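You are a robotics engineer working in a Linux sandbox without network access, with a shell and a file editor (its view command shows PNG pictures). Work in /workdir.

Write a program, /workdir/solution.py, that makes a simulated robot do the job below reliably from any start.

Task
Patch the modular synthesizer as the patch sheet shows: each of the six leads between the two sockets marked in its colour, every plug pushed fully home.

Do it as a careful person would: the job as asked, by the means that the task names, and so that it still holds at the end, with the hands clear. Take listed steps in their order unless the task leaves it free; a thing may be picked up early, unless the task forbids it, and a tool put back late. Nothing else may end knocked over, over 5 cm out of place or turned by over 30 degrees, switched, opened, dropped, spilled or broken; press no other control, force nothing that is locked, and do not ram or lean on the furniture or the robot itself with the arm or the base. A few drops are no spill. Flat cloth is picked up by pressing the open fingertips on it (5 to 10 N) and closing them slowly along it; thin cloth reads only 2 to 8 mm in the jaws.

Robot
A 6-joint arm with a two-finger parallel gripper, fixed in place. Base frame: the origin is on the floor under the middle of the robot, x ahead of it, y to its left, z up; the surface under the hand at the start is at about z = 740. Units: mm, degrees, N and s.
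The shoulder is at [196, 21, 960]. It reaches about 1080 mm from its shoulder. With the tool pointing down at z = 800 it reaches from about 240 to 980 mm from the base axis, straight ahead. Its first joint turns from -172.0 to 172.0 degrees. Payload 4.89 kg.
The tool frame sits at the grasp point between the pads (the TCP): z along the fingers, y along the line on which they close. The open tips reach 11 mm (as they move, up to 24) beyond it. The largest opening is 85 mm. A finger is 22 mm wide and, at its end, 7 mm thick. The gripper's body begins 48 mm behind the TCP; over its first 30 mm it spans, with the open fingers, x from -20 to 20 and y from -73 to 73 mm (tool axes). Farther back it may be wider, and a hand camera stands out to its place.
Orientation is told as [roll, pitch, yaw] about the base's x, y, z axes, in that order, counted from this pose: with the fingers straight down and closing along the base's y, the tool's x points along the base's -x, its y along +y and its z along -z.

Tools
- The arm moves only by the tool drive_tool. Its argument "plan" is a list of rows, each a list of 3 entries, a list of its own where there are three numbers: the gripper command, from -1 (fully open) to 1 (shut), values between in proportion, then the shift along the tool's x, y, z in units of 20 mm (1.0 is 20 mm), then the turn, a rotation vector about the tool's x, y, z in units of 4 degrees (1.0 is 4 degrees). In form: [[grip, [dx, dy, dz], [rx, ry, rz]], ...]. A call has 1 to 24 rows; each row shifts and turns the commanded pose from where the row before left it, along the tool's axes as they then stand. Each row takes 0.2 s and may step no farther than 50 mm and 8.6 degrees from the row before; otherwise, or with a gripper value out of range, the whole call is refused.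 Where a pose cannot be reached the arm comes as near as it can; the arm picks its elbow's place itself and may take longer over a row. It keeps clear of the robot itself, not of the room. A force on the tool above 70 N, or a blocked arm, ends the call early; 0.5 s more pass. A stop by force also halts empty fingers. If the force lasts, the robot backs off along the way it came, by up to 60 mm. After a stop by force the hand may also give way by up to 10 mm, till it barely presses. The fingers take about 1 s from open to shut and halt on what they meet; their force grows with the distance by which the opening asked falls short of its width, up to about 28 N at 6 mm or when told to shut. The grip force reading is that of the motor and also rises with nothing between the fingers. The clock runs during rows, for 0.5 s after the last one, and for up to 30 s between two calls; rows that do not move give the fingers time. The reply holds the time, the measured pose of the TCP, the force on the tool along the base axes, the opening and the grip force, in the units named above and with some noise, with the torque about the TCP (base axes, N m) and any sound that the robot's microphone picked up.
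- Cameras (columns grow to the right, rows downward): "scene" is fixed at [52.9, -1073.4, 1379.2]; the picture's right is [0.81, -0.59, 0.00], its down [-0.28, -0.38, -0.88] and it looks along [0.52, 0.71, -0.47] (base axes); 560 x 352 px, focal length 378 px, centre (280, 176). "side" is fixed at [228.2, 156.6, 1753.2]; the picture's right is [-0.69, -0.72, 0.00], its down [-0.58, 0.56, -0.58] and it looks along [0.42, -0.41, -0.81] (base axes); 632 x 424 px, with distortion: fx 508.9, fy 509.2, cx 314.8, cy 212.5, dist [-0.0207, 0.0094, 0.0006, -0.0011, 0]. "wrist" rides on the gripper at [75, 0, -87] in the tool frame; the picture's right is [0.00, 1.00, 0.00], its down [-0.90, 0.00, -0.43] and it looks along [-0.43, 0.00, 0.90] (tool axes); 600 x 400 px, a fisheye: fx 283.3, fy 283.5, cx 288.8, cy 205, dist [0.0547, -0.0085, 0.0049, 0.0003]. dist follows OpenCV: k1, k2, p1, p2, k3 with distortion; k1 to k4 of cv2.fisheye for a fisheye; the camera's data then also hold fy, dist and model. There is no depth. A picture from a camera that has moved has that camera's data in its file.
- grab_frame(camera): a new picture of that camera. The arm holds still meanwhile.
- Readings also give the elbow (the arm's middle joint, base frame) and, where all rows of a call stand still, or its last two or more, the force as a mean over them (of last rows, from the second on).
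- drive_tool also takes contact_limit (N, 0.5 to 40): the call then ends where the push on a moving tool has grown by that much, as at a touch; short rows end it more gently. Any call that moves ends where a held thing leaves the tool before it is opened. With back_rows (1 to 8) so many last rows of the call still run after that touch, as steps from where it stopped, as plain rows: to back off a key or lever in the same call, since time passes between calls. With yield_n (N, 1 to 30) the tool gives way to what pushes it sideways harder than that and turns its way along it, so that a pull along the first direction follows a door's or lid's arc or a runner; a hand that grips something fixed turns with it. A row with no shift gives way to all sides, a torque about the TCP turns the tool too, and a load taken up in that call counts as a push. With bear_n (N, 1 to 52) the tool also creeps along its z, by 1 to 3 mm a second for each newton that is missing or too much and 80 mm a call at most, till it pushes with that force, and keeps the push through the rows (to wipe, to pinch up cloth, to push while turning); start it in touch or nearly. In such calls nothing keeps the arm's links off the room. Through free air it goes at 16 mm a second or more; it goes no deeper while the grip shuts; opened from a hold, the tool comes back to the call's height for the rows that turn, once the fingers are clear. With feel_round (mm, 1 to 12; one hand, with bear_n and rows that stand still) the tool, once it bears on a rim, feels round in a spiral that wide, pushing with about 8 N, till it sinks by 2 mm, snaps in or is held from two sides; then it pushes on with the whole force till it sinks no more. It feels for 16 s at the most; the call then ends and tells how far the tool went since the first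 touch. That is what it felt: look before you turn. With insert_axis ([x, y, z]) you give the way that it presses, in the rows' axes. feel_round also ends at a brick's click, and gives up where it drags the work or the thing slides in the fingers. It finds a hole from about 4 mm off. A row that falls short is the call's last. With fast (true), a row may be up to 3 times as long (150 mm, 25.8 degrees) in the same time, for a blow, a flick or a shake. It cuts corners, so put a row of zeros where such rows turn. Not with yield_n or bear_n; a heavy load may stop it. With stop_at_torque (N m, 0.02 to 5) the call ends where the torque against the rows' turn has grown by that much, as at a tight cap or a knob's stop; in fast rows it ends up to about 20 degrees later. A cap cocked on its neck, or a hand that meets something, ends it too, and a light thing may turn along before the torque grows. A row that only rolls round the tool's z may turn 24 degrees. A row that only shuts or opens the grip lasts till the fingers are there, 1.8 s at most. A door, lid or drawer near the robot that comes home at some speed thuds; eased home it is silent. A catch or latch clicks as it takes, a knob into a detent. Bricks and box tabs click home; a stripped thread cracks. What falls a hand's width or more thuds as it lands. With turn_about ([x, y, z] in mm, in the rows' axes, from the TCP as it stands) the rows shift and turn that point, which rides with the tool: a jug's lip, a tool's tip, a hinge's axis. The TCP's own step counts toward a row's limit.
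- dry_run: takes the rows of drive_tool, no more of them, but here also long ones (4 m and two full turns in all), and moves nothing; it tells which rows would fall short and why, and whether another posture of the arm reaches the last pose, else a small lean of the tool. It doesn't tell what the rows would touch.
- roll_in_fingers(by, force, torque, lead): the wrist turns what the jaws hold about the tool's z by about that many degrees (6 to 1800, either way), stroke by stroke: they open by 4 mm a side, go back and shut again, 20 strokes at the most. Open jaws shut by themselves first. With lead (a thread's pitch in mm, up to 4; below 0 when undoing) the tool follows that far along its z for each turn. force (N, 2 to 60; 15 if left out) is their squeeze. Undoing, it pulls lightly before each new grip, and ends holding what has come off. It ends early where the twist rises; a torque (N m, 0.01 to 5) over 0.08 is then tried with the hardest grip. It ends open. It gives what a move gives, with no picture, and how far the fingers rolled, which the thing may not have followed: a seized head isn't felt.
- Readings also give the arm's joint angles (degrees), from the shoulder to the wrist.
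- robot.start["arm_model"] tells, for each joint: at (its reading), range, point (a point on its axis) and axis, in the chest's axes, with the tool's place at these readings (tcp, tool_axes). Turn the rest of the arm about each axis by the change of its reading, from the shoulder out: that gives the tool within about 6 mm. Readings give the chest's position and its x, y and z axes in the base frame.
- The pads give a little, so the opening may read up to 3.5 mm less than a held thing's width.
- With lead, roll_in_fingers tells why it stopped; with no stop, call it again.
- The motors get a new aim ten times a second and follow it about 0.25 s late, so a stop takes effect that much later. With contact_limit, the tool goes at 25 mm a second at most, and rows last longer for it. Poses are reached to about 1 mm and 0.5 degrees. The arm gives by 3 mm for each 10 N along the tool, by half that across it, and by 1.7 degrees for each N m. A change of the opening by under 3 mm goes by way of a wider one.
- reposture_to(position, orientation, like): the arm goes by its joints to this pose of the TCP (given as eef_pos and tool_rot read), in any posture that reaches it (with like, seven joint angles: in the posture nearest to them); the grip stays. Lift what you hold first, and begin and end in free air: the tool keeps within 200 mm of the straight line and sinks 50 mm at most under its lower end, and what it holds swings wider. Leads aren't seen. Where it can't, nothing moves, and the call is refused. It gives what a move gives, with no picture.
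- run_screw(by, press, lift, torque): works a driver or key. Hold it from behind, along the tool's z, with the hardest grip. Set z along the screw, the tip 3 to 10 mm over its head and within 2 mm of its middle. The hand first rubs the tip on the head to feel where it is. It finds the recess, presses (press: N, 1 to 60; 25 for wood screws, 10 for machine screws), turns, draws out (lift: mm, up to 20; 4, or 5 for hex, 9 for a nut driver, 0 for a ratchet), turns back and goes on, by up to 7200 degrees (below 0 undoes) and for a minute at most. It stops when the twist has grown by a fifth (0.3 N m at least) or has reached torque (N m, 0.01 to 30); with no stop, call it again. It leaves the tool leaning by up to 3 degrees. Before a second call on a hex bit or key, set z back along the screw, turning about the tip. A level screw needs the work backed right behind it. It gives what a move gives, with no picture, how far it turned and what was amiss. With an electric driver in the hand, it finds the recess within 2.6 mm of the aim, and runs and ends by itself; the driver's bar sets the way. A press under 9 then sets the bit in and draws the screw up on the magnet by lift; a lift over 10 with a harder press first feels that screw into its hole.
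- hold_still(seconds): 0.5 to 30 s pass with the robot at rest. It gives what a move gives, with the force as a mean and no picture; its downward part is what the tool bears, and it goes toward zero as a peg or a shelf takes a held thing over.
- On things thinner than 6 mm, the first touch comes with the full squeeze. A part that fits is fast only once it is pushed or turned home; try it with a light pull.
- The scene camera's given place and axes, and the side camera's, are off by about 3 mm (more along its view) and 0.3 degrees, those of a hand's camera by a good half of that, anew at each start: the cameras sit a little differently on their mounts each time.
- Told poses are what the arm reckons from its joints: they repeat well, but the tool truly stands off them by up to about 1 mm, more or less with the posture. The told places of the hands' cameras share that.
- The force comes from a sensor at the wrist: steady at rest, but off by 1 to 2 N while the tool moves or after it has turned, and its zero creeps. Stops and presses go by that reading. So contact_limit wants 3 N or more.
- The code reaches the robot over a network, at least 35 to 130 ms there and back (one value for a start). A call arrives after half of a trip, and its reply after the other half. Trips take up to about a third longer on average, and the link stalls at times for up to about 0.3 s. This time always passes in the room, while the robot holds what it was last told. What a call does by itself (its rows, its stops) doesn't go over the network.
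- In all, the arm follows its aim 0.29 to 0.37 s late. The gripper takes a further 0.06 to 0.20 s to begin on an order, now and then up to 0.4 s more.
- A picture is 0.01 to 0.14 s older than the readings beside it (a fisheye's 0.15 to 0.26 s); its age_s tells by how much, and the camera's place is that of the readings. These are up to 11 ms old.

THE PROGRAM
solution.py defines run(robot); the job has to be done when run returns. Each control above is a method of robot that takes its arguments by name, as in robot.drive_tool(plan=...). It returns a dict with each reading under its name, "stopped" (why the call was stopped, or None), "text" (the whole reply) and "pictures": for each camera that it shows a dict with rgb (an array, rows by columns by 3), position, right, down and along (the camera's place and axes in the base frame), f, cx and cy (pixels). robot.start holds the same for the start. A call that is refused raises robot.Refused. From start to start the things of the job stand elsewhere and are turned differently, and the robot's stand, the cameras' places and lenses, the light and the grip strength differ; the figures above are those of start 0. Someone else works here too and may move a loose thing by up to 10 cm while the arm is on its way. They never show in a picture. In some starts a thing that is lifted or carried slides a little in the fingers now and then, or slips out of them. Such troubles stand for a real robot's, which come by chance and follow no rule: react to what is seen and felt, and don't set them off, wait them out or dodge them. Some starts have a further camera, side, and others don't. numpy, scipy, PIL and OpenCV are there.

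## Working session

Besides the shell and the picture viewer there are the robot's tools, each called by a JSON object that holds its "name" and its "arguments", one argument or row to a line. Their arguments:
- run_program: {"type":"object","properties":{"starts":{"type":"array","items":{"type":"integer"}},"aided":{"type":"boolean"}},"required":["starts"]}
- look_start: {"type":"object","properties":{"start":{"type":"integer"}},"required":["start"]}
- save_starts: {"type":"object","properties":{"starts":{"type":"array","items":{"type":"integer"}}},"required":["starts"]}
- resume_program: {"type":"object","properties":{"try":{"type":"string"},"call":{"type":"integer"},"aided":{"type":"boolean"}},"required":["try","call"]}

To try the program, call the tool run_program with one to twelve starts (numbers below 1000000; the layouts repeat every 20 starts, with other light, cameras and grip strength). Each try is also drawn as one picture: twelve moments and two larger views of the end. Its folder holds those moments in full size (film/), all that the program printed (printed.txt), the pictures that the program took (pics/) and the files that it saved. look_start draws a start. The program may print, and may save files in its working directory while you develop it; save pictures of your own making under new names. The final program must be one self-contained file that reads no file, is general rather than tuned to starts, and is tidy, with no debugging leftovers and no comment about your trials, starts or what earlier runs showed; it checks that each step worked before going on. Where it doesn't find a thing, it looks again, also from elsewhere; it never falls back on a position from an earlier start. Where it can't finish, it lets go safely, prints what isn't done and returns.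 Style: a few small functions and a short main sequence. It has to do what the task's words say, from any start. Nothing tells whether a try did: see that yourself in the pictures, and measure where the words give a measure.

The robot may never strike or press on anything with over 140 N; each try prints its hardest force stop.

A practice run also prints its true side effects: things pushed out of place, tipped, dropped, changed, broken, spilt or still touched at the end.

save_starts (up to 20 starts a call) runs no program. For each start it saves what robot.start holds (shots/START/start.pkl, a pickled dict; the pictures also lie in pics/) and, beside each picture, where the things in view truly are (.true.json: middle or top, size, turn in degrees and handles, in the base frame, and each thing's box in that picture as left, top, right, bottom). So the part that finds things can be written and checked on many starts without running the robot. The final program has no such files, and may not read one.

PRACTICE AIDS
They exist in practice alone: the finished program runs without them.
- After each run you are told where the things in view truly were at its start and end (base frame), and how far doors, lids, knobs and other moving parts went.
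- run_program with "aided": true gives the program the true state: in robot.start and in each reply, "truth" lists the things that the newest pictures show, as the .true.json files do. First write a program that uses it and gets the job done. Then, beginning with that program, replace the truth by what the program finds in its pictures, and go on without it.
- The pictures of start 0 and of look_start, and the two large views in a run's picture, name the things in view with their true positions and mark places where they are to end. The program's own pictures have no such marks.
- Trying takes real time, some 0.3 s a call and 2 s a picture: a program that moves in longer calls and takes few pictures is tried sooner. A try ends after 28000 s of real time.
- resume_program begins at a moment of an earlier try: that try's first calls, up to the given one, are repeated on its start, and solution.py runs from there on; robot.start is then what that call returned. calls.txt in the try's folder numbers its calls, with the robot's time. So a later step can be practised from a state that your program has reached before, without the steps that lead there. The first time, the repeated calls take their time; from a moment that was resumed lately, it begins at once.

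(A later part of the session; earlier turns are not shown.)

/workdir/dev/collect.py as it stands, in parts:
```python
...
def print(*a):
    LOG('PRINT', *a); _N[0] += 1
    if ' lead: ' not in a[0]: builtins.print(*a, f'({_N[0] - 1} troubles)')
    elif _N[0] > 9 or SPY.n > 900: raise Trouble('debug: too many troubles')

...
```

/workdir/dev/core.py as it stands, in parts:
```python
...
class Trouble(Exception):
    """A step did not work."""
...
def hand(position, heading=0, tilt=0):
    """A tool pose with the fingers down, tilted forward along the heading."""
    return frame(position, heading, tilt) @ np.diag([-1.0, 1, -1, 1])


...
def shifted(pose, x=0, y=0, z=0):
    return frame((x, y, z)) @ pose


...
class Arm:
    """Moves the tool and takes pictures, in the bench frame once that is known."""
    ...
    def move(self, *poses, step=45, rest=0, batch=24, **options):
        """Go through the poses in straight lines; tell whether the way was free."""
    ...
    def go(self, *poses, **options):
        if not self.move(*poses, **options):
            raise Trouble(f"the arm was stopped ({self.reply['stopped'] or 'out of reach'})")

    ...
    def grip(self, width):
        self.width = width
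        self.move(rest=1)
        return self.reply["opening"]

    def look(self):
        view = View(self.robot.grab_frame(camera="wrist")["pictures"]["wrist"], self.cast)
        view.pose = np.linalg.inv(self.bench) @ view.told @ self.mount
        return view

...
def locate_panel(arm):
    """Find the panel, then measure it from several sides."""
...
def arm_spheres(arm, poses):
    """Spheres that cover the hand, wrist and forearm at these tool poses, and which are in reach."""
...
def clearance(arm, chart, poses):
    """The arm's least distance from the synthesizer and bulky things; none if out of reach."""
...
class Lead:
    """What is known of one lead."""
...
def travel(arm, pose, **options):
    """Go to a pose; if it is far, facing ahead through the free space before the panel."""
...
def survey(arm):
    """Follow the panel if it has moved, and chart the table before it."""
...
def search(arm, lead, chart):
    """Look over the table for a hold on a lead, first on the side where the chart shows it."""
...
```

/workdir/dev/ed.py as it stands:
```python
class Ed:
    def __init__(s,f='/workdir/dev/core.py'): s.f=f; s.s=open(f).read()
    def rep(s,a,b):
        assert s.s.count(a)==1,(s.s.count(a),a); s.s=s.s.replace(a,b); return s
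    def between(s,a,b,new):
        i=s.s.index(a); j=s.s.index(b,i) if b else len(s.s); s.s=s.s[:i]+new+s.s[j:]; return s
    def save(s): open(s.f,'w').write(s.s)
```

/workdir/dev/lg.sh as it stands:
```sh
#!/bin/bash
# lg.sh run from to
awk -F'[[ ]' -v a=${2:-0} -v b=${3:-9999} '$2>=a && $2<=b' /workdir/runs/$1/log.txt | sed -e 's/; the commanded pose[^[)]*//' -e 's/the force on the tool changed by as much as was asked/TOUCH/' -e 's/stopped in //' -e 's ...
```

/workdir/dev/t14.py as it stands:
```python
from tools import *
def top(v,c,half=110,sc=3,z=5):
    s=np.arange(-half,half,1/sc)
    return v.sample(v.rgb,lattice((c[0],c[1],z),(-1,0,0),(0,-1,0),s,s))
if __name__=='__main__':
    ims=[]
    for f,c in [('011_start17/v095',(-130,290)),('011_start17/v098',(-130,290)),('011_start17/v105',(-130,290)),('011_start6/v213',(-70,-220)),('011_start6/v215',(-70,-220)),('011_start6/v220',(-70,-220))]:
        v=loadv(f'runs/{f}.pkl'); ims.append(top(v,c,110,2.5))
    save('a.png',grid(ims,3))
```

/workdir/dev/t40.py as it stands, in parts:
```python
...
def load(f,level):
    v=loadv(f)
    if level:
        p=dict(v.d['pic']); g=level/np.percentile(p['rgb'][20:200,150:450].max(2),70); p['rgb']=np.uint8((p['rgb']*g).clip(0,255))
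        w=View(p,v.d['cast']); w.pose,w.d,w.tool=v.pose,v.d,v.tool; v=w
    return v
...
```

```bash
cd /workdir && dev/lg.sh 015_start37 300 999 | cut -c1-140 | tail -90; cat dev/tv.py
```

```text
[301] aim white from (-122,-270,320)  -> None
[303] aim white from (-19,330,279)  -> None
[305] aim white from (-19,-329,280)  -> None
[310]     ['heard: pop'] None [-0.2,0.0,-0.7] [-30.0,-56.0,105.0]
[311] landing -110
[317] held white tip [-0.0,0.2,-0.5] pitch -0.5 contrast 0.40 open 12.7 [0.0,0.2,0.3]
[320]   push [-0.2,-0.0,0.1] [-18.0,1.0,1.0] : snap
[325] shift [ 0.2 -0.1 -0.1] 0.8
[327] aim white from (-121,-271,320) (-232,-270,-120)0.77 -> (-225,-258,-120) c3
[329] aim white from (-225,-257,161) (-234,-272,-120)0.96 -> (-227,-260,-120) c3
[332] took 12.7 0.2 3.2
[334]     [] row 17: TOUCH[4.6,2.3,-4.3] [-225.0,-258.0,161.0]
[334] PRINT white lead: the lead was caught or slipped away
[335]     [] row 14: TOUCH[-3.5,-2.0,3.7] [-86.0,-84.0,188.0]
[336]     ['heard: thud'] None [-3.8,-1.9,3.5] [-200.0,-226.0,167.0]
[338] shift [ 0.2 -0.  -0. ] 0.8
[340] aim white from (-119,-270,320) (-232,-284,-112)0.87 -> (-227,-271,-112) c3
[342] aim white from (-228,-271,161) (-232,-284,-112)0.93 -> (-227,-271,-112) c3
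[345] took 12.7 0.6 2.7
[347]     [] row 16: TOUCH[4.0,2.7,-3.9] [-225.0,-270.0,161.0]
[347] PRINT white lead: the lead was caught or slipped away
[348]     [] row 14: TOUCH[-3.8,-2.9,2.5] [-91.0,-89.0,188.0]
[349]     ['heard: thud'] None [-4.4,-2.8,3.0] [-218.0,-261.0,162.0]
[351] shift [0.1 0.  0. ] 0.81
[353] aim green from (-121,-270,320) (32,-248,12)0.99 (26,-222,8)0.97 -> (12,-224,8) c2
[355] aim green from (13,-274,161) (34,-248,12)0.99 (26,-222,8)0.99 -> (12,-224,8) c2
[358] took 12.7 0.6 3.1
[359] landing 110
[366] held green tip [-0.0,0.4,-0.1] pitch -0.2 contrast 0.43 open 12.7 [-0.1,-0.3,-0.2]
[369]   push [0.3,0.2,0.5] [-17.0,-2.0,1.0] : snap
[374] shift [ 0.1 -0.   0. ] 0.79
[376] aim green from (-121,270,320) (-266,222,112)0.98 -> (-261,209,112) c2
[378] aim green from (-261,208,161) (-266,226,108)0.96 -> (-262,213,108) c2
[381] took 12.7 0.4 3.9
[385] held green tip [-0.0,0.4,-0.7] pitch -1.1 contrast 0.44 open 12.7 [0.4,-0.3,-0.7]
[388]   push [-0.9,0.1,0.2] [-19.0,2.0,4.0] : snap
[393] shift [ 0.2  0.  -0. ] 0.75
[395] aim red from (-120,-270,320) (144,-236,-36)0.96 -> (135,-237,9) TURN c38
[397] aim red from (135,-287,160) (144,-236,-36)0.99 (168,-202,-36)0.92 -> (135,-237,9) TURN c38
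[400] took 13.2 1.3 3.1
[401]     [] row 3: TOUCH[-1.9,1.8,-0.9] [133.0,-238.0,26.0]
[401] PRINT red lead: the lead was caught or slipped away
[406] shift [ 0.2 -0.1 -0. ] 0.75
[408] aim red from (-121,-270,319) (148,-238,-8)0.82 (162,-196,-48)0.81 -> (135,-241,12) c8
[410] aim red from (134,-289,161) (150,-236,-4)0.99 (164,-194,-44)0.94 -> (137,-240,16) c9
[413] took 12.7 0.7 2.8
[414]     [] row 3: TOUCH[-2.2,2.9,-2.6] [133.0,-241.0,27.0]
[414] PRINT red lead: the lead was caught or slipped away
[414] PRINT Not done: debug: too many troubles. Leads left to patch: ['white','red']
[418] END [166.0,152.9,-9.1,-8.6,-8.4,-8.3,-8.4,-8.6,-236.3,-8.8] cpu 159
# tv.py cols px  run:call:x:y:half | run:call (raw)
from t14 import *
cols,px=int(sys.argv[1]),int(sys.argv[2]); ims=[]
for a in sys.argv[3:]:
    p=a.split(':'); v=loadv(f'/workdir/runs/{p[0].replace("_","_start")}/v{int(p[1]):03d}.pkl')
    if len(p)>2: x,y,h=map(float,p[2:]); im=cv2.resize(top(v,(x,y),h,px/2/h),(px,px))
    else: im=cv2.resize(v.rgb[:330,125:455],(px,px),interpolation=cv2.INTER_CUBIC)
    im=np.uint8(im.clip(0,255)); cv2.putText(im,a,(4,14),0,.45,(0,255,255),1); ims.append(im)
save('a.png',grid(ims,cols))
```

```bash
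cd /workdir && python3 dev/tv.py 2 560 015_37:397 015_37:410 015_37:393 015_37:395 && ls shots/17 shots/17/pics shots/37/pics 2>/dev/null; python3 - <<'E'
import json,glob
for f in sorted(glob.glob('/workdir/shots/17/pics/*.true.json'))[:1]:
    for t in json.load(open(f)): print(t)
E
```

```text
shots/17:
pics
start.pkl

shots/17/pics:
000_scene.json
000_scene.png
000_scene.true.json
000_side.json
000_side.png
000_side.true.json
000_wrist.json
000_wrist.png
000_wrist.true.json
time_s
things
```

View /workdir/tmp/a.png

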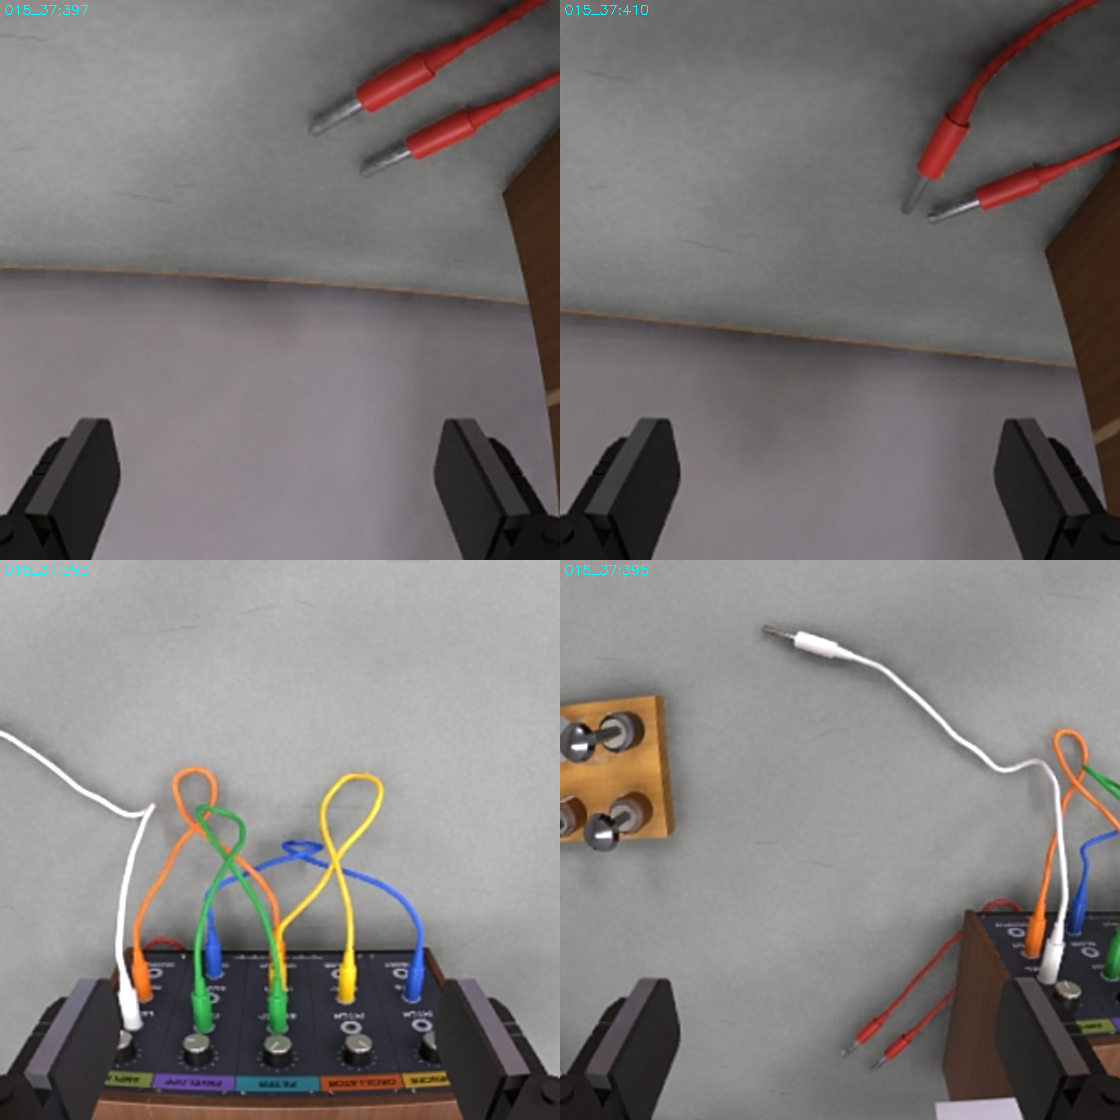

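```bash
cd /workdir && ls -d runs/*start17 runs/*start37; python3 - <<'E'
import json,glob
for s in (0,1,8,10,11,17,37,217,237):
    for f in sorted(glob.glob(f'/workdir/shots/{s}/pics/*scene.true.json'))[:1]:
        for t in json.load(open(f))['things']:
            if 'synth' in t['name'] or (s==17 and 'plug' not in t['name']): print(s,{k:v for k,v in t.items() if k!='box'})
E
for r in runs/*start17; do [ -f $r/log.txt ] && echo $r && grep -n "red" $r/log.txt | head -3; done
```

```text
runs/007_start17
runs/008_start17
runs/009_start17
runs/011_start17
runs/012_start17
runs/015_start37
17 {'name': 'red patch lead', 'centre': [817.0, -265.0, 743.0], 'corners': [[747.0, -230.0, 742.0], [876.0, -335.0, 746.0], [900.0, -303.0, 746.0], [768.0, -207.0, 742.0]], 'top_z': 746.0}
17 {'name': 'blue patch lead', 'centre': [672.0, 71.0, 743.0], 'corners': [[595.0, 79.0, 742.0], [598.0, 48.0, 742.0], [763.0, 64.0, 746.0], [757.0, 104.0, 746.0]], 'top_z': 746.0}
17 {'name': 'yellow patch lead', 'centre': [790.0, 186.0, 743.0], 'corners': [[720.0, 205.0, 742.0], [861.0, 129.0, 746.0], [879.0, 165.0, 746.0], [731.0, 235.0, 742.0]], 'top_z': 746.0}
17 {'name': 'green patch lead', 'centre': [668.0, -372.0, 744.0], 'corners': [[593.0, -373.0, 744.0], [602.0, -400.0, 747.0], [759.0, -369.0, 746.0], [751.0, -341.0, 746.0]], 'top_z': 748.0}
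17 {'name': 'white patch lead', 'centre': [655.0, 211.0, 743.0], 'corners': [[583.0, 219.0, 742.0], [733.0, 165.0, 746.0], [745.0, 203.0, 747.0], [590.0, 248.0, 742.0]], 'top_z': 747.0}
17 {'name': 'orange patch lead', 'centre': [666.0, -434.0, 743.0], 'corners': [[596.0, -414.0, 742.0], [738.0, -486.0, 746.0], [755.0, -454.0, 746.0], [607.0, -385.0, 742.0]], 'top_z': 746.0}
runs/009_start17
runs/011_start17
runs/012_start17
89:[245 458s]     [] stopped in row 21: the held thing left the tool; the commanded pose is now the measured one [1.0, -0.7, -0.5] [-200.0, -55.0, 160.0]
90:[245 458s] PRINT white lead: the arm was stopped (stopped in row 21: the held thing left the tool; the commanded pose is now the measured one)
152:[414 797s] aim red from (-121,271,320)  -> None
```

```bash
cd /workdir && cat > dev/exp17.py <<'E'

def _run(robot):
    arm = Arm(robot)
    locate_panel(arm)
    lead = Lead('red', {0, 1})
    chart = survey(arm)
    for pose in (hand((-110, -110, 120), 0, 75), hand((-90, -200, 115), 45, 75)):
        builtins.print('clear', clearance(arm, chart, [pose]), (lambda s: (s[...,2]-s[...,3]).min())(arm_spheres(arm, np.array([pose]))[0]))
        if clearance(arm, chart, [pose]) > 0:
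            arm.move(shifted(pose, z=80), pose, rest=3); arm.look()
    survey(arm)
    hold = search(arm, lead, chart)
    arm.width = hold.opening
    arm.go(shifted(hold.grasp, z=20), step=25)
    arm.move(shifted(hold.grasp, z=-0.5), step=4, contact_limit=8)
    builtins.print(arm.grip(0))
    arm.move(shifted(hold.grasp, z=3), rest=2)
    f0 = np.array(arm.reply['wrist_force'])
    for i in range(16):
        ok = arm.move(shifted(arm.goal, 4, -12), step=5, contact_limit=12)
        arm.move(rest=2)
        f = arm.bench[:3,:3].T @ (arm.reply['wrist_force'] - f0)
        builtins.print(SPY.n, ok, arm.pose[:3,3].round(), f.round(1), arm.reply['opening'])
        if i % 2: arm.look()
        if np.linalg.norm(f) > 13 or arm.reply['opening'] < 5: break
    arm.move(shifted(arm.goal, -2, 6))
    arm.grip(25)
    arm.go(shifted(arm.goal, z=130), step=25)
    arm.width = 85
    travel(arm, hand((-20, -330, 280)), rest=3); arm.look()
    travel(arm, hand((-120, -200, 220)), rest=3); arm.look()
    survey(arm)
E
cat dev/core.py dev/dbg.py dev/exp17.py > solution.py
```

```text
(no output)
```

{"name": "run_program", "arguments": {
  "starts": [17],
  "aided": true
}}

```text
start 17: the program ran to its end; ended at 88 s after 52 calls; force stops 0; side effects: none; picture: runs/023_start17/film.png
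truly, at the start (base frame, mm): red patch lead middle [817.0, -265.0, 743.0]; red plug middle [929.0, -325.0, 746.0], turned -127.0 degrees; red plug middle [905.0, -357.0, 746.0], turned -127.0 degrees; blue patch lead middle [672.0, 71.0, 743.0]; blue plug middle [793.0, 109.0, 746.0], turned -82.0 degrees; blue plug middle [799.0, 69.0, 746.0], turned -82.0 degrees; yellow patch lead middle [790.0, 186.0, 743.0]; yellow plug middle [911.0, 149.0, 746.0], turned -116.0 degrees; yellow plug middle [893.0, 113.0, 746.0], turned -116.0 degrees; green patch lead middle [668.0, -372.0, 744.0]; green plug middle [787.0, -337.0, 746.0], turned -83.0 degrees; green plug middle [794.0, -362.0, 746.0], turned -79.0 degrees; white patch lead middle [655.0, 211.0, 743.0]; white plug middle [779.0, 192.0, 747.0], turned -108.0 degrees; white plug middle [767.0, 154.0, 746.0], turned -108.0 degrees; orange patch lead middle [666.0, -434.0, 743.0]
truly, at the end (base frame, mm): red patch lead middle [820.0, -279.0, 743.0]; red plug middle [916.0, -309.0, 747.0], turned -132.0 degrees; red plug middle [914.0, -400.0, 747.0], turned -123.0 degrees; blue patch lead middle [672.0, 71.0, 743.0]; blue plug middle [793.0, 109.0, 746.0], turned -82.0 degrees; blue plug middle [799.0, 69.0, 746.0], turned -82.0 degrees; yellow patch lead middle [790.0, 186.0, 743.0]; yellow plug middle [911.0, 149.0, 746.0], turned -116.0 degrees; yellow plug middle [893.0, 113.0, 746.0], turned -116.0 degrees; green patch lead middle [668.0, -372.0, 744.0]; green plug middle [787.0, -338.0, 747.0], turned -84.0 degrees; green plug middle [794.0, -362.0, 746.0], turned -79.0 degrees; white patch lead middle [655.0, 211.0, 743.0]; white plug middle [779.0, 192.0, 747.0], turned -108.0 degrees; white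 plug middle [767.0, 154.0, 746.0], turned -108.0 degrees; orange patch lead middle [666.0, -434.0, 743.0]
clear 37.251091553862295 14.772816028710338
clear 50.413783381430434 40.83138127181906
13.3
28 True [ 139. -249.   28.] [-0.5 -0.3 -0.6] 13.3
30 True [ 143. -261.   28.] [-0.1  0.3 -0.5] 13.3
33 True [ 147. -273.   28.] [-1.7  2.3 -0.1] 13.3
35 False [ 149. -280.   28.] [-2.8  3.   0.2] 13.3
38 False [ 151. -290.   28.] [-4.3  3.7  1. ] 13.7
40 False [ 152. -293.   29.] [-3.4  4.   1.3] 14.0
43 False [ 156. -301.   37.] [ 1.   1.3 13.7] 0.0
```

```bash
cd /workdir && dev/lg.sh 023_start17; ls runs/023_start17/*.pkl | tr '\n' ' '; python3 - <<'E'
import pickle,glob,cv2,numpy as np
fs=sorted(glob.glob('/workdir/runs/023_start17/v*.pkl'))
ims=[]
for f in fs[6:8]+fs[-6:-2]:
    im=np.array(pickle.load(open(f,'rb'))['pic']['rgb']).copy(); cv2.putText(im,f[-8:],(4,14),0,.5,(255,255,0),1); ims.append(im)
g=np.vstack([np.hstack(ims[i:i+2]) for i in range(0,6,2)])
cv2.imwrite('/workdir/tmp/a.png',g[...,::-1])
E
```

```text
[12] shift [0. 0. 0.] 1.0
[18] shift [0.2 0.2 0. ] 0.96
[20] aim red from (-120,-269,321) (144,-238,-40)0.87 -> (135,-239,5) TURN c36
[22] aim red from (135,-288,159) (146,-236,-36)0.99 (168,-202,-36)0.90 -> (137,-237,9) TURN c38
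[34]     [] row 3: TOUCH[-2.2,3.0,1.6] [148.0,-281.0,28.0]
[37]     [] row 3: TOUCH[-2.8,3.2,0.6] [151.0,-290.0,28.0]
[39]     [] row 3: TOUCH[-4.1,4.4,1.8] [152.0,-293.0,29.0]
[42]     [] row 3: TOUCH[-1.0,2.0,14.3] [156.0,-301.0,37.0]
[52] shift [0.2 0.1 0. ] 0.97
[52] END [160.0,157.9,37.5,43.4,155.5,137.5,31.0,38.0,23.6,11.5] cpu 18
runs/023_start17/v002.pkl runs/023_start17/v004.pkl runs/023_start17/v006.pkl runs/023_start17/v008.pkl runs/023_start17/v010.pkl runs/023_start17/v012.pkl runs/023_start17/v014.pkl runs/023_start17/v016.pkl runs/023_start17/v018.pkl runs/023_start17/v020.pkl runs/023_start17/v022.pkl runs/023_start17/v031.pkl runs/023_start17/v036.pkl runs/023_start17/v041.pkl runs/023_start17/v048.pkl runs/023_start17/v050.pkl runs/023_start17/v052.pkl 
```

View /workdir/tmp/a.png

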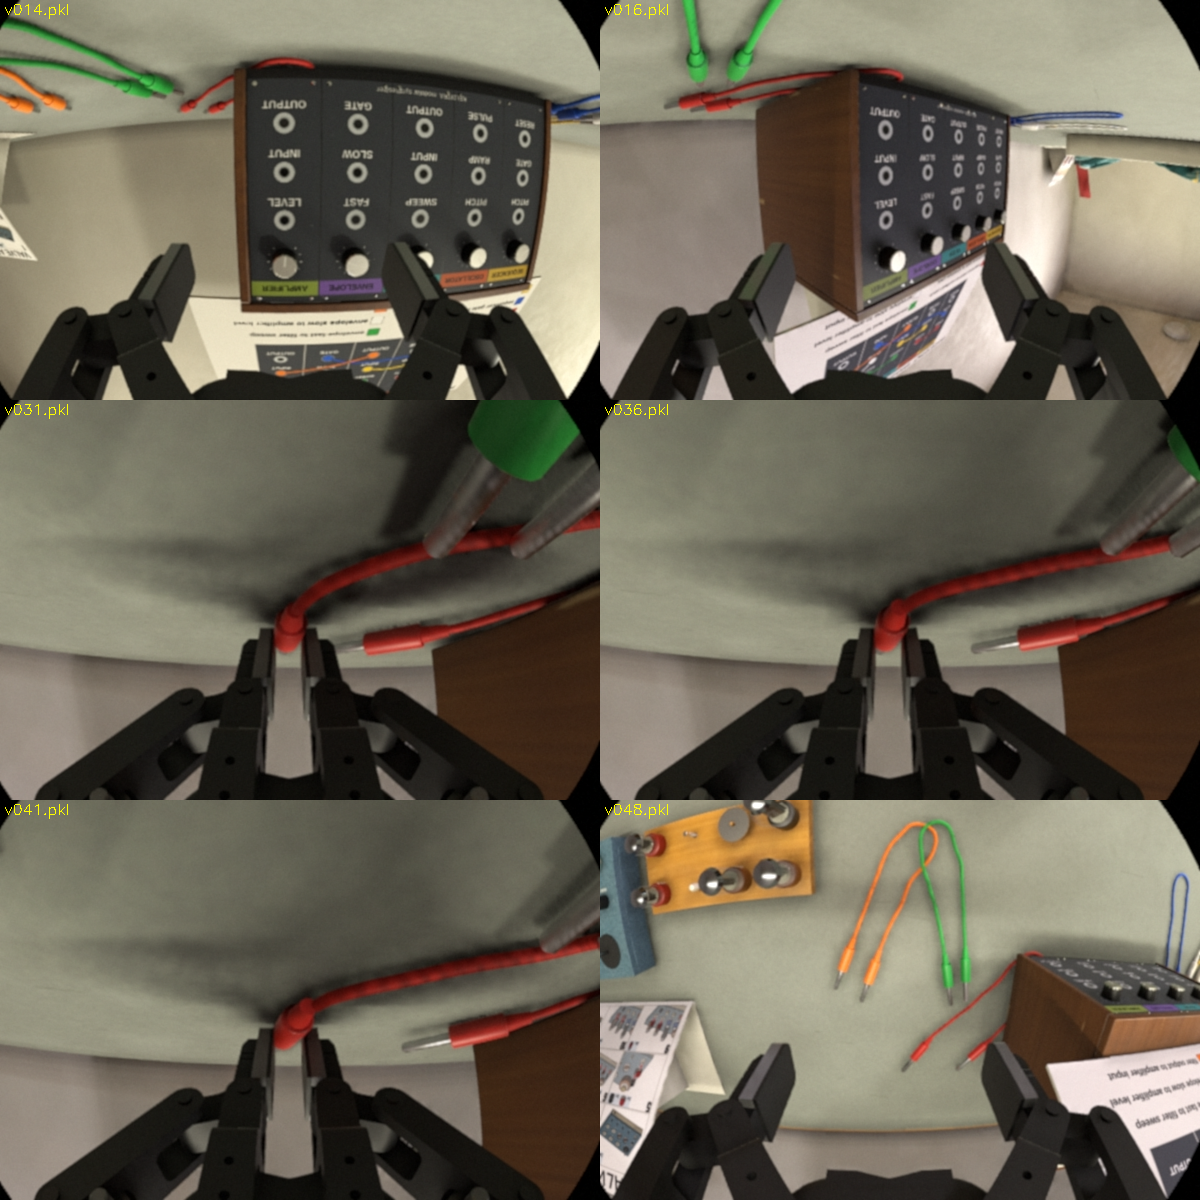

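```bash
cd /workdir && python3 - <<'E'
import pickle,glob,cv2,numpy as np
def L(n): return np.array(pickle.load(open(f'/workdir/runs/023_start17/v{n:03d}.pkl','rb'))['pic']['rgb'])
def crop(im,x0,y0,w,h,s,g=0.5):
    c=im[y0:y0+h,x0:x0+w][::-1,::-1]; c=cv2.resize(c,None,fx=s,fy=s,interpolation=cv2.INTER_CUBIC); return np.uint8(255*(c/255.)**g)
a=crop(L(14),170,40,200,80,6); b=crop(L(16),130,45,200,80,6); c=crop(L(14),370,60,200,60,6)
cv2.imwrite('/workdir/tmp/a.png',np.vstack([a,b,c])[...,::-1])
E
python3 dev/tv.py 2 560 023_17:20:40:-150:90 023_17:50:40:-150:90 >/dev/null 2>&1; cp tmp/a.png tmp/b.png; python3 - <<'E'
import pickle,glob,cv2,numpy as np
def L(n): return np.array(pickle.load(open(f'/workdir/runs/023_start17/v{n:03d}.pkl','rb'))['pic']['rgb'])
def crop(im,x0,y0,w,h,s,g=0.5):
    c=im[y0:y0+h,x0:x0+w][::-1,::-1]; c=cv2.resize(c,None,fx=s,fy=s,interpolation=cv2.INTER_CUBIC); return np.uint8(255*(c/255.)**g)
a=crop(L(14),170,40,200,80,6); b=crop(L(16),130,45,200,80,6); c=crop(L(14),370,60,200,60,6)
cv2.imwrite('/workdir/tmp/a.png',np.vstack([a,b])[...,::-1])
E
```

```text
(no output)
```

View /workdir/tmp/a.png

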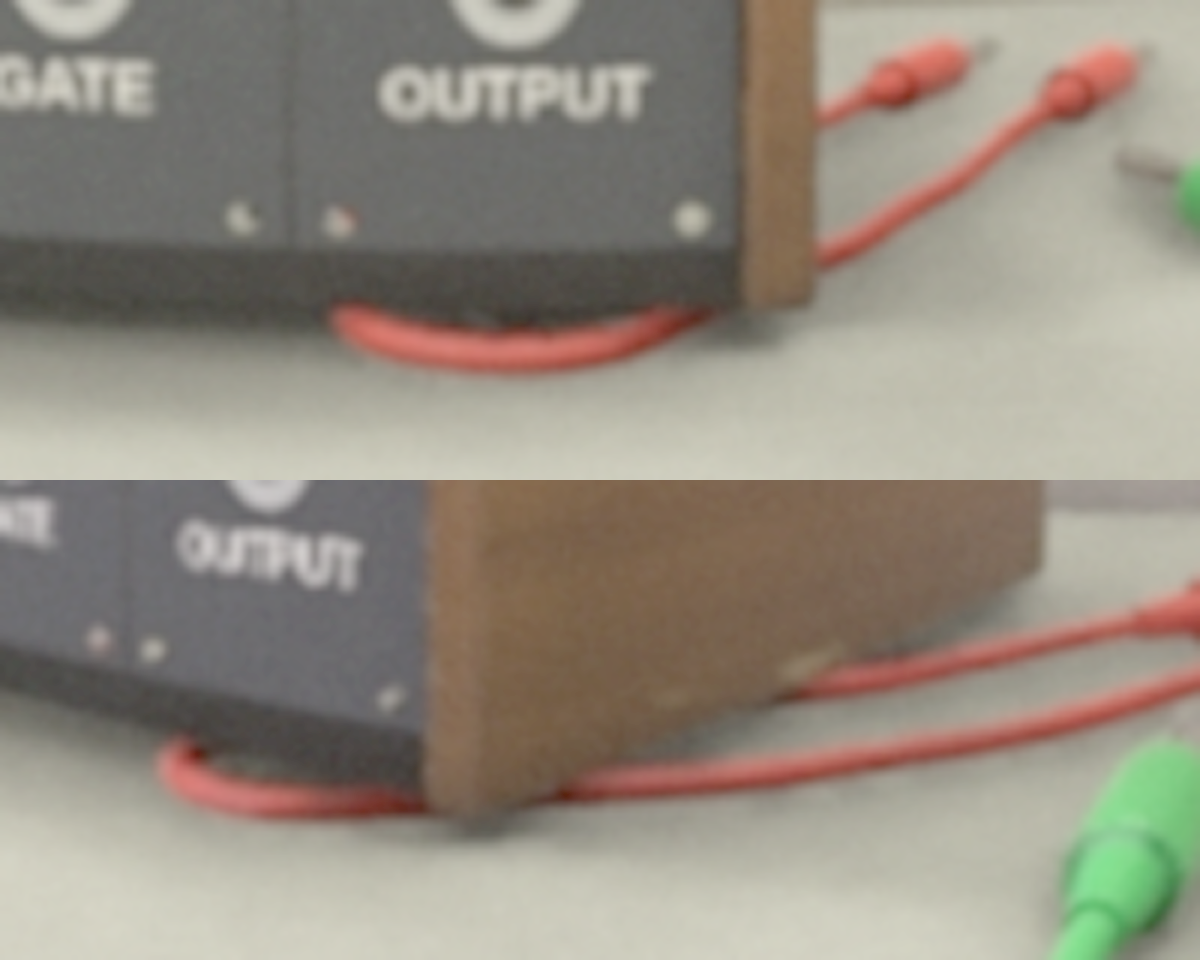

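View /workdir/tmp/b.png

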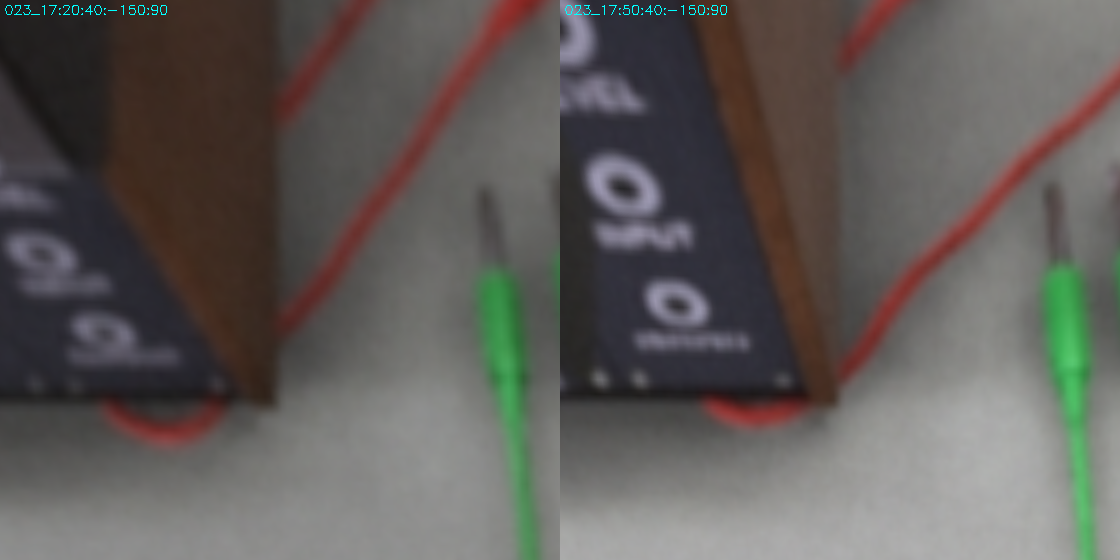

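```bash
cd /workdir
cd dev && python3 - <<'E'
from ed import Ed
Ed().rep('''    raise Trouble("some plugs are not home")
''','''    raise Trouble("a plug is not home on these leads: " + ", ".join(l.colour for l in leads if l.sockets & faulty))
''').save()
E
cd .. && cat dev/core.py dev/dbg.py > solution.py
```

```text
(no output)
```

{"name": "run_program", "arguments": {
  "starts": [20,226,211,214,212,251,229,222,228],
  "aided": true
}}

```text
start 20: the program ran to its end; ended at 1200 s after 458 calls; force stops 0; side effects: none; picture: runs/024_start20/film.png
truly, at the start (base frame, mm): red patch lead middle [684.0, -678.0, 743.0]; red plug middle [769.0, -584.0, 746.0], turned -51.0 degrees; red plug middle [794.0, -615.0, 746.0], turned -51.0 degrees; blue patch lead middle [565.0, -109.0, 743.0]; blue plug middle [690.0, -90.0, 746.0], turned -90.0 degrees; blue plug middle [690.0, -130.0, 746.0], turned -90.0 degrees; yellow patch lead middle [718.0, -30.0, 747.0]; yellow plug middle [832.0, 22.0, 746.0], turned -75.0 degrees; yellow plug middle [843.0, -17.0, 746.0], turned -75.0 degrees; green patch lead middle [548.0, -524.0, 743.0]; green plug middle [669.0, -492.0, 746.0], turned -84.0 degrees; green plug middle [674.0, -531.0, 746.0], turned -84.0 degrees; white patch lead middle [540.0, -3.0, 743.0]; white plug middle [666.0, -2.0, 746.0], turned -98.0 degrees; white plug middle [660.0, -41.0, 746.0], turned -98.0 degrees; orange patch lead middle [515.0, -708.0, 743.0]
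truly, at the end (base frame, mm): red patch lead middle [511.0, -244.0, 816.0]; red plug middle [615.0, -260.0, 862.0], turned 91.0 degrees; blue patch lead middle [525.0, -292.0, 786.0]; blue plug middle [611.0, -204.0, 825.0], turned -86.0 degrees; blue plug middle [622.0, -371.0, 788.0], turned 94.0 degrees; yellow patch lead middle [509.0, -282.0, 797.0]; yellow plug middle [615.0, -260.0, 825.0], turned 94.0 degrees; yellow plug middle [618.0, -315.0, 825.0], turned 94.0 degrees; green patch lead middle [516.0, -351.0, 818.0]; green plug middle [618.0, -315.0, 862.0], turned -86.0 degrees; green plug middle [622.0, -371.0, 862.0], turned -86.0 degrees; white patch lead middle [527.0, -411.0, 804.0]; white plug middle [621.0, -371.0, 825.0], turned 94.0 degrees; white plug middle [626.0, -427.0, 862.0], turned -86.0 degrees; orange patch lead middle [552.0, -350.0, 808.0]; orange plug middle [626.0, -427.0, 825.0], turned -86.0 degrees
All six leads are patched. (0 troubles)

start 226: the program ran to its end; ended at 1109 s after 414 calls; force stops 0; side effects: none; picture: runs/024_start226/film.png
truly, at the start (base frame, mm): red patch lead middle [730.0, -305.0, 744.0]; red plug middle [853.0, -264.0, 746.0], turned -80.0 degrees; red plug middle [854.0, -310.0, 747.0], turned -79.0 degrees; blue patch lead middle [671.0, 60.0, 743.0]; blue plug middle [793.0, 94.0, 746.0], turned -83.0 degrees; blue plug middle [798.0, 54.0, 746.0], turned -83.0 degrees; yellow patch lead middle [898.0, 406.0, 745.0]; yellow plug middle [1017.0, 412.0, 748.0], turned 99.0 degrees; yellow plug middle [1019.0, 369.0, 746.0], turned 71.0 degrees; green patch lead middle [839.0, -310.0, 743.0]; green plug middle [944.0, -241.0, 746.0], turned -65.0 degrees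; green plug middle [961.0, -278.0, 746.0], turned -67.0 degrees; white patch lead middle [909.0, 334.0, 743.0]; white plug middle [1033.0, 291.0, 746.0], turned -118.0 degrees; white plug middle [1003.0, 262.0, 746.0], turned -111.0 degrees; orange patch lead middle [772.0, -376.0, 743.0]
truly, at the end (base frame, mm): red patch lead middle [770.0, 58.0, 815.0]; red plug middle [867.0, 100.0, 862.0], turned -90.0 degrees; red plug middle [867.0, 44.0, 862.0], turned 90.0 degrees; blue patch lead middle [777.0, 15.0, 784.0]; blue plug middle [867.0, 99.0, 825.0], turned -90.0 degrees; blue plug middle [867.0, -68.0, 788.0], turned 90.0 degrees; yellow patch lead middle [754.0, 14.0, 798.0]; yellow plug middle [867.0, -12.0, 825.0], turned 90.0 degrees; yellow plug middle [867.0, 44.0, 825.0], turned 90.0 degrees; green patch lead middle [773.0, -48.0, 814.0]; green plug middle [867.0, -13.0, 862.0], turned -90.0 degrees; green plug middle [867.0, -68.0, 862.0], turned 91.0 degrees; white patch lead middle [759.0, -113.0, 816.0]; white plug middle [867.0, -69.0, 825.0], turned -90.0 degrees; white plug middle [867.0, -124.0, 862.0], turned 90.0 degrees; orange patch lead middle [760.0, -75.0, 783.0]
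All six leads are patched. (0 troubles)

start 211: the program ran to its end; ended at 1369 s after 520 calls; force stops 0; side effects: none; picture: runs/024_start211/film.png
truly, at the start (base frame, mm): red patch lead middle [647.0, -494.0, 743.0]; red plug middle [770.0, -463.0, 746.0], turned -85.0 degrees; red plug middle [773.0, -502.0, 746.0], turned -85.0 degrees; blue patch lead middle [685.0, -21.0, 743.0]; blue plug middle [809.0, 3.0, 746.0], turned -88.0 degrees; yellow patch lead middle [737.0, 186.0, 743.0]; yellow plug middle [862.0, 206.0, 746.0], turned -90.0 degrees; yellow plug middle [862.0, 166.0, 746.0], turned -90.0 degrees; green patch lead middle [758.0, -384.0, 743.0]; green plug middle [882.0, -411.0, 746.0], turned -111.0 degrees; green plug middle [865.0, -447.0, 746.0], turned -112.0 degrees; white patch lead middle [705.0, 108.0, 743.0]; white plug middle [830.0, 123.0, 746.0], turned -92.0 degrees; white plug middle [828.0, 83.0, 746.0], turned -92.0 degrees; orange patch lead middle [754.0, -540.0, 743.0]; orange plug middle [881.0, -532.0, 746.0], turned -101.0 degrees
truly, at the end (base frame, mm): red patch lead middle [613.0, -145.0, 816.0]; red plug middle [712.0, -104.0, 862.0], turned -88.0 degrees; red plug middle [714.0, -160.0, 862.0], turned 91.0 degrees; blue patch lead middle [621.0, -184.0, 778.0]; blue plug middle [717.0, -272.0, 788.0], turned -89.0 degrees; blue plug middle [712.0, -104.0, 825.0], turned -88.0 degrees; yellow patch lead middle [606.0, -192.0, 787.0]; yellow plug middle [715.0, -216.0, 825.0], turned -89.0 degrees; yellow plug middle [714.0, -160.0, 825.0], turned -88.0 degrees; green patch lead middle [610.0, -250.0, 822.0]; green plug middle [715.0, -216.0, 862.0], turned 92.0 degrees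; green plug middle [716.0, -272.0, 862.0], turned -86.0 degrees; white patch lead middle [619.0, -309.0, 804.0]; white plug middle [717.0, -272.0, 825.0], turned 92.0 degrees; white plug middle [718.0, -328.0, 862.0], turned -89.0 degrees; orange patch lead middle [611.0, -281.0, 777.0]
All six leads are patched. (0 troubles)

start 214: the program ran to its end; ended at 964 s after 376 calls; force stops 0; side effects: none; picture: runs/024_start214/film.png
truly, at the start (base frame, mm): red patch lead middle [544.0, 541.0, 745.0]; red plug middle [507.0, 658.0, 746.0], turned 5.0 degrees; red plug middle [557.0, 673.0, 747.0], turned -3.0 degrees; blue patch lead middle [52.0, 442.0, 743.0]; blue plug middle [51.0, 569.0, 747.0], turned -8.0 degrees; blue plug middle [90.0, 563.0, 746.0], turned -8.0 degrees; yellow patch lead middle [50.0, 661.0, 743.0]; yellow plug middle [29.0, 785.0, 746.0], turned 0.0 degrees; yellow plug middle [69.0, 786.0, 746.0], turned 0.0 degrees; green patch lead middle [467.0, 431.0, 743.0]; green plug middle [426.0, 550.0, 746.0], turned 10.0 degrees; green plug middle [466.0, 557.0, 746.0], turned 10.0 degrees; white patch lead middle [6.0, 581.0, 743.0]; white plug middle [-50.0, 692.0, 746.0], turned 21.0 degrees; white plug middle [-12.0, 707.0, 746.0], turned 21.0 degrees; orange patch lead middle [576.0, 596.0, 744.0]
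truly, at the end (base frame, mm): red patch lead middle [166.0, 520.0, 823.0]; red plug middle [140.0, 629.0, 862.0], turned 180.0 degrees; red plug middle [196.0, 628.0, 862.0], turned 0.0 degrees; blue patch lead middle [218.0, 533.0, 777.0]; blue plug middle [308.0, 628.0, 788.0], turned -1.0 degrees; blue plug middle [140.0, 629.0, 825.0], turned 0.0 degrees; yellow patch lead middle [244.0, 527.0, 791.0]; yellow plug middle [252.0, 628.0, 825.0], turned -1.0 degrees; yellow plug middle [196.0, 629.0, 825.0], turned 0.0 degrees; green patch lead middle [275.0, 521.0, 822.0]; green plug middle [308.0, 628.0, 862.0], turned -1.0 degrees; green plug middle [252.0, 628.0, 862.0], turned 0.0 degrees; white patch lead middle [356.0, 517.0, 818.0]; white plug middle [308.0, 628.0, 825.0], turned 0.0 degrees; white plug middle [364.0, 627.0, 862.0], turned 8.0 degrees; orange patch lead middle [317.0, 522.0, 782.0]
All six leads are patched. (0 troubles)

start 212: the program ran to its end; ended at 1007 s after 386 calls; force stops 0; side effects: none; picture: runs/024_start212/film.png
truly, at the start (base frame, mm): red patch lead middle [664.0, -384.0, 743.0]; red plug middle [788.0, -361.0, 746.0], turned -89.0 degrees; red plug middle [789.0, -401.0, 746.0], turned -89.0 degrees; blue patch lead middle [664.0, 93.0, 743.0]; blue plug middle [789.0, 115.0, 746.0], turned -89.0 degrees; blue plug middle [790.0, 74.0, 746.0], turned -89.0 degrees; yellow patch lead middle [622.0, 249.0, 743.0]; yellow plug middle [738.0, 300.0, 746.0], turned -75.0 degrees; yellow plug middle [748.0, 262.0, 746.0], turned -75.0 degrees; green patch lead middle [552.0, -265.0, 743.0]; green plug middle [666.0, -212.0, 746.0], turned -74.0 degrees; green plug middle [677.0,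 -250.0, 746.0], turned -74.0 degrees; white patch lead middle [821.0, 171.0, 743.0]; white plug middle [939.0, 126.0, 746.0], turned -120.0 degrees; white plug middle [919.0, 91.0, 746.0], turned -120.0 degrees; orange patch lead middle [708.0, -487.0, 743.0]
truly, at the end (base frame, mm): red patch lead middle [653.0, -23.0, 814.0]; red plug middle [754.0, 10.0, 862.0], turned -94.0 degrees; red plug middle [750.0, -46.0, 862.0], turned 86.0 degrees; blue patch lead middle [659.0, -69.0, 784.0]; blue plug middle [754.0, 10.0, 825.0], turned -93.0 degrees; blue plug middle [744.0, -158.0, 788.0], turned 86.0 degrees; yellow patch lead middle [640.0, -69.0, 787.0]; yellow plug middle [747.0, -102.0, 825.0], turned -94.0 degrees; yellow plug middle [750.0, -46.0, 825.0], turned -93.0 degrees; green patch lead middle [635.0, -131.0, 829.0]; green plug middle [747.0, -102.0, 862.0], turned -93.0 degrees; green plug middle [743.0, -158.0, 862.0], turned 86.0 degrees; white patch lead middle [658.0, -145.0, 821.0]; white plug middle [740.0, -213.0, 862.0], turned 86.0 degrees; white plug middle [743.0, -158.0, 825.0], turned -93.0 degrees; orange patch lead middle [649.0, -174.0, 798.0]
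All six leads are patched. (1 troubles)

start 251: the program ran to its end; ended at 961 s after 366 calls; force stops 0; side effects: none; picture: runs/024_start251/film.png
truly, at the start (base frame, mm): red patch lead middle [647.0, -494.0, 743.0]; red plug middle [770.0, -463.0, 746.0], turned -85.0 degrees; red plug middle [773.0, -502.0, 746.0], turned -85.0 degrees; blue patch lead middle [685.0, -21.0, 743.0]; blue plug middle [809.0, 3.0, 746.0], turned -88.0 degrees; blue plug middle [811.0, -37.0, 746.0], turned -88.0 degrees; yellow patch lead middle [737.0, 186.0, 743.0]; yellow plug middle [862.0, 206.0, 746.0], turned -90.0 degrees; yellow plug middle [862.0, 166.0, 746.0], turned -90.0 degrees; green patch lead middle [758.0, -384.0, 743.0]; white patch lead middle [705.0, 108.0, 743.0]; white plug middle [830.0, 123.0, 746.0], turned -92.0 degrees; white plug middle [828.0, 83.0, 746.0], turned -92.0 degrees; orange patch lead middle [754.0, -540.0, 743.0]; orange plug middle [874.0, -571.0, 746.0], turned -101.0 degrees; teal t-shirt middle [429.0, 419.0, 773.0], its own corners (two of the hem, then the upper outer ends) [[455.0, 398.0, 746.0], [466.0, 423.0, 746.0], [417.0, 505.0, 745.0], [516.0, 343.0, 745.0]], the middle of its top edge [414.0, 368.0, 746.0], 22% lying open
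truly, at the end (base frame, mm): red patch lead middle [615.0, -146.0, 815.0]; red plug middle [712.0, -104.0, 862.0], turned -88.0 degrees; red plug middle [713.0, -160.0, 862.0], turned 91.0 degrees; blue patch lead middle [622.0, -190.0, 785.0]; blue plug middle [712.0, -104.0, 825.0], turned -88.0 degrees; blue plug middle [717.0, -272.0, 788.0], turned 92.0 degrees; yellow patch lead middle [604.0, -193.0, 790.0]; yellow plug middle [715.0, -216.0, 825.0], turned -89.0 degrees; yellow plug middle [714.0, -160.0, 825.0], turned -88.0 degrees; green patch lead middle [609.0, -263.0, 836.0]; green plug middle [715.0, -216.0, 862.0], turned 92.0 degrees; green plug middle [717.0, -272.0, 862.0], turned 91.0 degrees; white patch lead middle [617.0, -299.0, 802.0]; white plug middle [717.0, -272.0, 825.0], turned 92.0 degrees; white plug middle [718.0, -328.0, 862.0], turned -89.0 degrees; orange patch lead middle [605.0, -290.0, 785.0]
All six leads are patched. (0 troubles)

start 229: the program ran to its end; ended at 933 s after 359 calls; force stops 0; side effects: none; picture: runs/024_start229/film.png
truly, at the start (base frame, mm): red patch lead middle [589.0, -574.0, 743.0]; red plug middle [716.0, -566.0, 746.0], turned -96.0 degrees; red plug middle [712.0, -608.0, 747.0], turned -94.0 degrees; blue patch lead middle [572.0, -110.0, 743.0]; blue plug middle [698.0, -95.0, 746.0], turned -92.0 degrees; blue plug middle [696.0, -135.0, 746.0], turned -92.0 degrees; yellow patch lead middle [560.0, 109.0, 743.0]; yellow plug middle [685.0, 93.0, 746.0], turned -106.0 degrees; yellow plug middle [674.0, 55.0, 746.0], turned -106.0 degrees; green patch lead middle [569.0, -504.0, 743.0]; green plug middle [694.0, -491.0, 746.0], turned -93.0 degrees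; green plug middle [692.0, -531.0, 746.0], turned -93.0 degrees; white patch lead middle [703.0, -25.0, 743.0]; white plug middle [828.0, -13.0, 746.0], turned -94.0 degrees; white plug middle [826.0, -53.0, 746.0], turned -94.0 degrees; orange patch lead middle [659.0, -638.0, 744.0]
truly, at the end (base frame, mm): red patch lead middle [511.0, -235.0, 829.0]; red plug middle [620.0, -198.0, 862.0], turned 90.0 degrees; red plug middle [620.0, -254.0, 862.0], turned 89.0 degrees; blue patch lead middle [522.0, -277.0, 779.0]; blue plug middle [620.0, -366.0, 788.0], turned -91.0 degrees; blue plug middle [620.0, -198.0, 825.0], turned -90.0 degrees; yellow patch lead middle [510.0, -283.0, 790.0]; yellow plug middle [620.0, -310.0, 825.0], turned -90.0 degrees; yellow plug middle [620.0, -254.0, 825.0], turned -90.0 degrees; green patch lead middle [510.0, -339.0, 825.0]; green plug middle [620.0, -310.0, 862.0], turned -90.0 degrees; green plug middle [620.0, -366.0, 862.0], turned -90.0 degrees; white patch lead middle [514.0, -395.0, 807.0]; white plug middle [620.0, -422.0, 862.0], turned -90.0 degrees; white plug middle [620.0, -366.0, 825.0], turned -90.0 degrees; orange patch lead middle [517.0, -375.0, 776.0]
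All six leads are patched. (0 troubles)

start 222: the program ran to its end; ended at 1203 s after 467 calls; force stops 0; side effects: none; picture: runs/024_start222/film.png
truly, at the start (base frame, mm): red patch lead middle [542.0, -341.0, 743.0]; red plug middle [667.0, -320.0, 746.0], turned -90.0 degrees; red plug middle [667.0, -360.0, 746.0], turned -90.0 degrees; blue patch lead middle [565.0, 141.0, 743.0]; blue plug middle [690.0, 160.0, 746.0], turned -90.0 degrees; blue plug middle [690.0, 120.0, 746.0], turned -90.0 degrees; yellow patch lead middle [655.0, 314.0, 743.0]; yellow plug middle [778.0, 342.0, 746.0], turned -86.0 degrees; yellow plug middle [780.0, 302.0, 746.0], turned -86.0 degrees; green patch lead middle [711.0, -303.0, 743.0]; green plug middle [818.0, -272.0, 746.0], turned -63.0 degrees; green plug middle [837.0, -307.0, 746.0], turned -63.0 degrees; white patch lead middle [675.0, 208.0, 743.0]; white plug middle [794.0, 250.0, 746.0], turned -80.0 degrees; white plug middle [801.0, 210.0, 746.0], turned -80.0 degrees; orange patch lead middle [666.0, -525.0, 743.0]
truly, at the end (base frame, mm): red patch lead middle [527.0, 23.0, 814.0]; red plug middle [624.0, 56.0, 862.0], turned -89.0 degrees; red plug middle [625.0, 0.0, 862.0], turned 91.0 degrees; blue patch lead middle [537.0, -29.0, 783.0]; blue plug middle [624.0, 56.0, 825.0], turned -89.0 degrees; blue plug middle [626.0, -112.0, 788.0], turned 91.0 degrees; yellow patch lead middle [518.0, -11.0, 789.0]; yellow plug middle [626.0, -56.0, 825.0], turned 91.0 degrees; yellow plug middle [625.0, 0.0, 825.0], turned -89.0 degrees; green patch lead middle [514.0, -13.0, 787.0]; green plug middle [476.0, 14.0, 752.0], turned -34.0 degrees; green plug middle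 [626.0, -56.0, 862.0], turned -89.0 degrees; white patch lead middle [542.0, -103.0, 821.0]; white plug middle [628.0, -112.0, 825.0], turned 91.0 degrees; white plug middle [629.0, -168.0, 862.0], turned -90.0 degrees; orange patch lead middle [518.0, -118.0, 793.0]
Not done: debug: too many troubles. Leads left to patch: ['green'] (10 troubles)

start 228: the program ran to its end; ended at 1094 s after 405 calls; force stops 0; side effects: none; picture: runs/024_start228/film.png
truly, at the start (base frame, mm): red patch lead middle [829.0, -431.0, 749.0]; red plug middle [949.0, -468.0, 746.0], turned -118.0 degrees; red plug middle [930.0, -503.0, 746.0], turned -118.0 degrees; blue patch lead middle [858.0, -34.0, 743.0]; blue plug middle [957.0, 43.0, 746.0], turned -59.0 degrees; blue plug middle [978.0, 8.0, 746.0], turned -59.0 degrees; yellow patch lead middle [686.0, 156.0, 743.0]; yellow plug middle [810.0, 179.0, 746.0], turned -88.0 degrees; yellow plug middle [811.0, 139.0, 746.0], turned -88.0 degrees; green patch lead middle [717.0, -435.0, 743.0]; green plug middle [837.0, -399.0, 746.0], turned -83.0 degrees; green plug middle [843.0, -439.0, 746.0], turned -83.0 degrees; white patch lead middle [720.0, 30.0, 743.0]; white plug middle [840.0, 71.0, 746.0], turned -80.0 degrees; white plug middle [846.0, 31.0, 746.0], turned -80.0 degrees; orange patch lead middle [668.0, -607.0, 743.0]
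truly, at the end (base frame, mm): red patch lead middle [667.0, -142.0, 812.0]; red plug middle [762.0, -103.0, 862.0], turned -91.0 degrees; red plug middle [761.0, -159.0, 862.0], turned 88.0 degrees; blue patch lead middle [677.0, -213.0, 783.0]; blue plug middle [759.0, -270.0, 788.0], turned -91.0 degrees; blue plug middle [762.0, -103.0, 825.0], turned -91.0 degrees; yellow patch lead middle [652.0, -186.0, 786.0]; yellow plug middle [760.0, -214.0, 825.0], turned -91.0 degrees; yellow plug middle [761.0, -159.0, 825.0], turned -91.0 degrees; green patch lead middle [664.0, -232.0, 814.0]; green plug middle [760.0, -215.0, 862.0], turned 89.0 degrees; green plug middle [759.0, -270.0, 862.0], turned -91.0 degrees; white patch lead middle [655.0, -290.0, 805.0]; white plug middle [759.0, -271.0, 825.0], turned 89.0 degrees; white plug middle [758.0, -326.0, 862.0], turned -91.0 degrees; orange patch lead middle [656.0, -279.0, 776.0]
All six leads are patched. (0 troubles)
```

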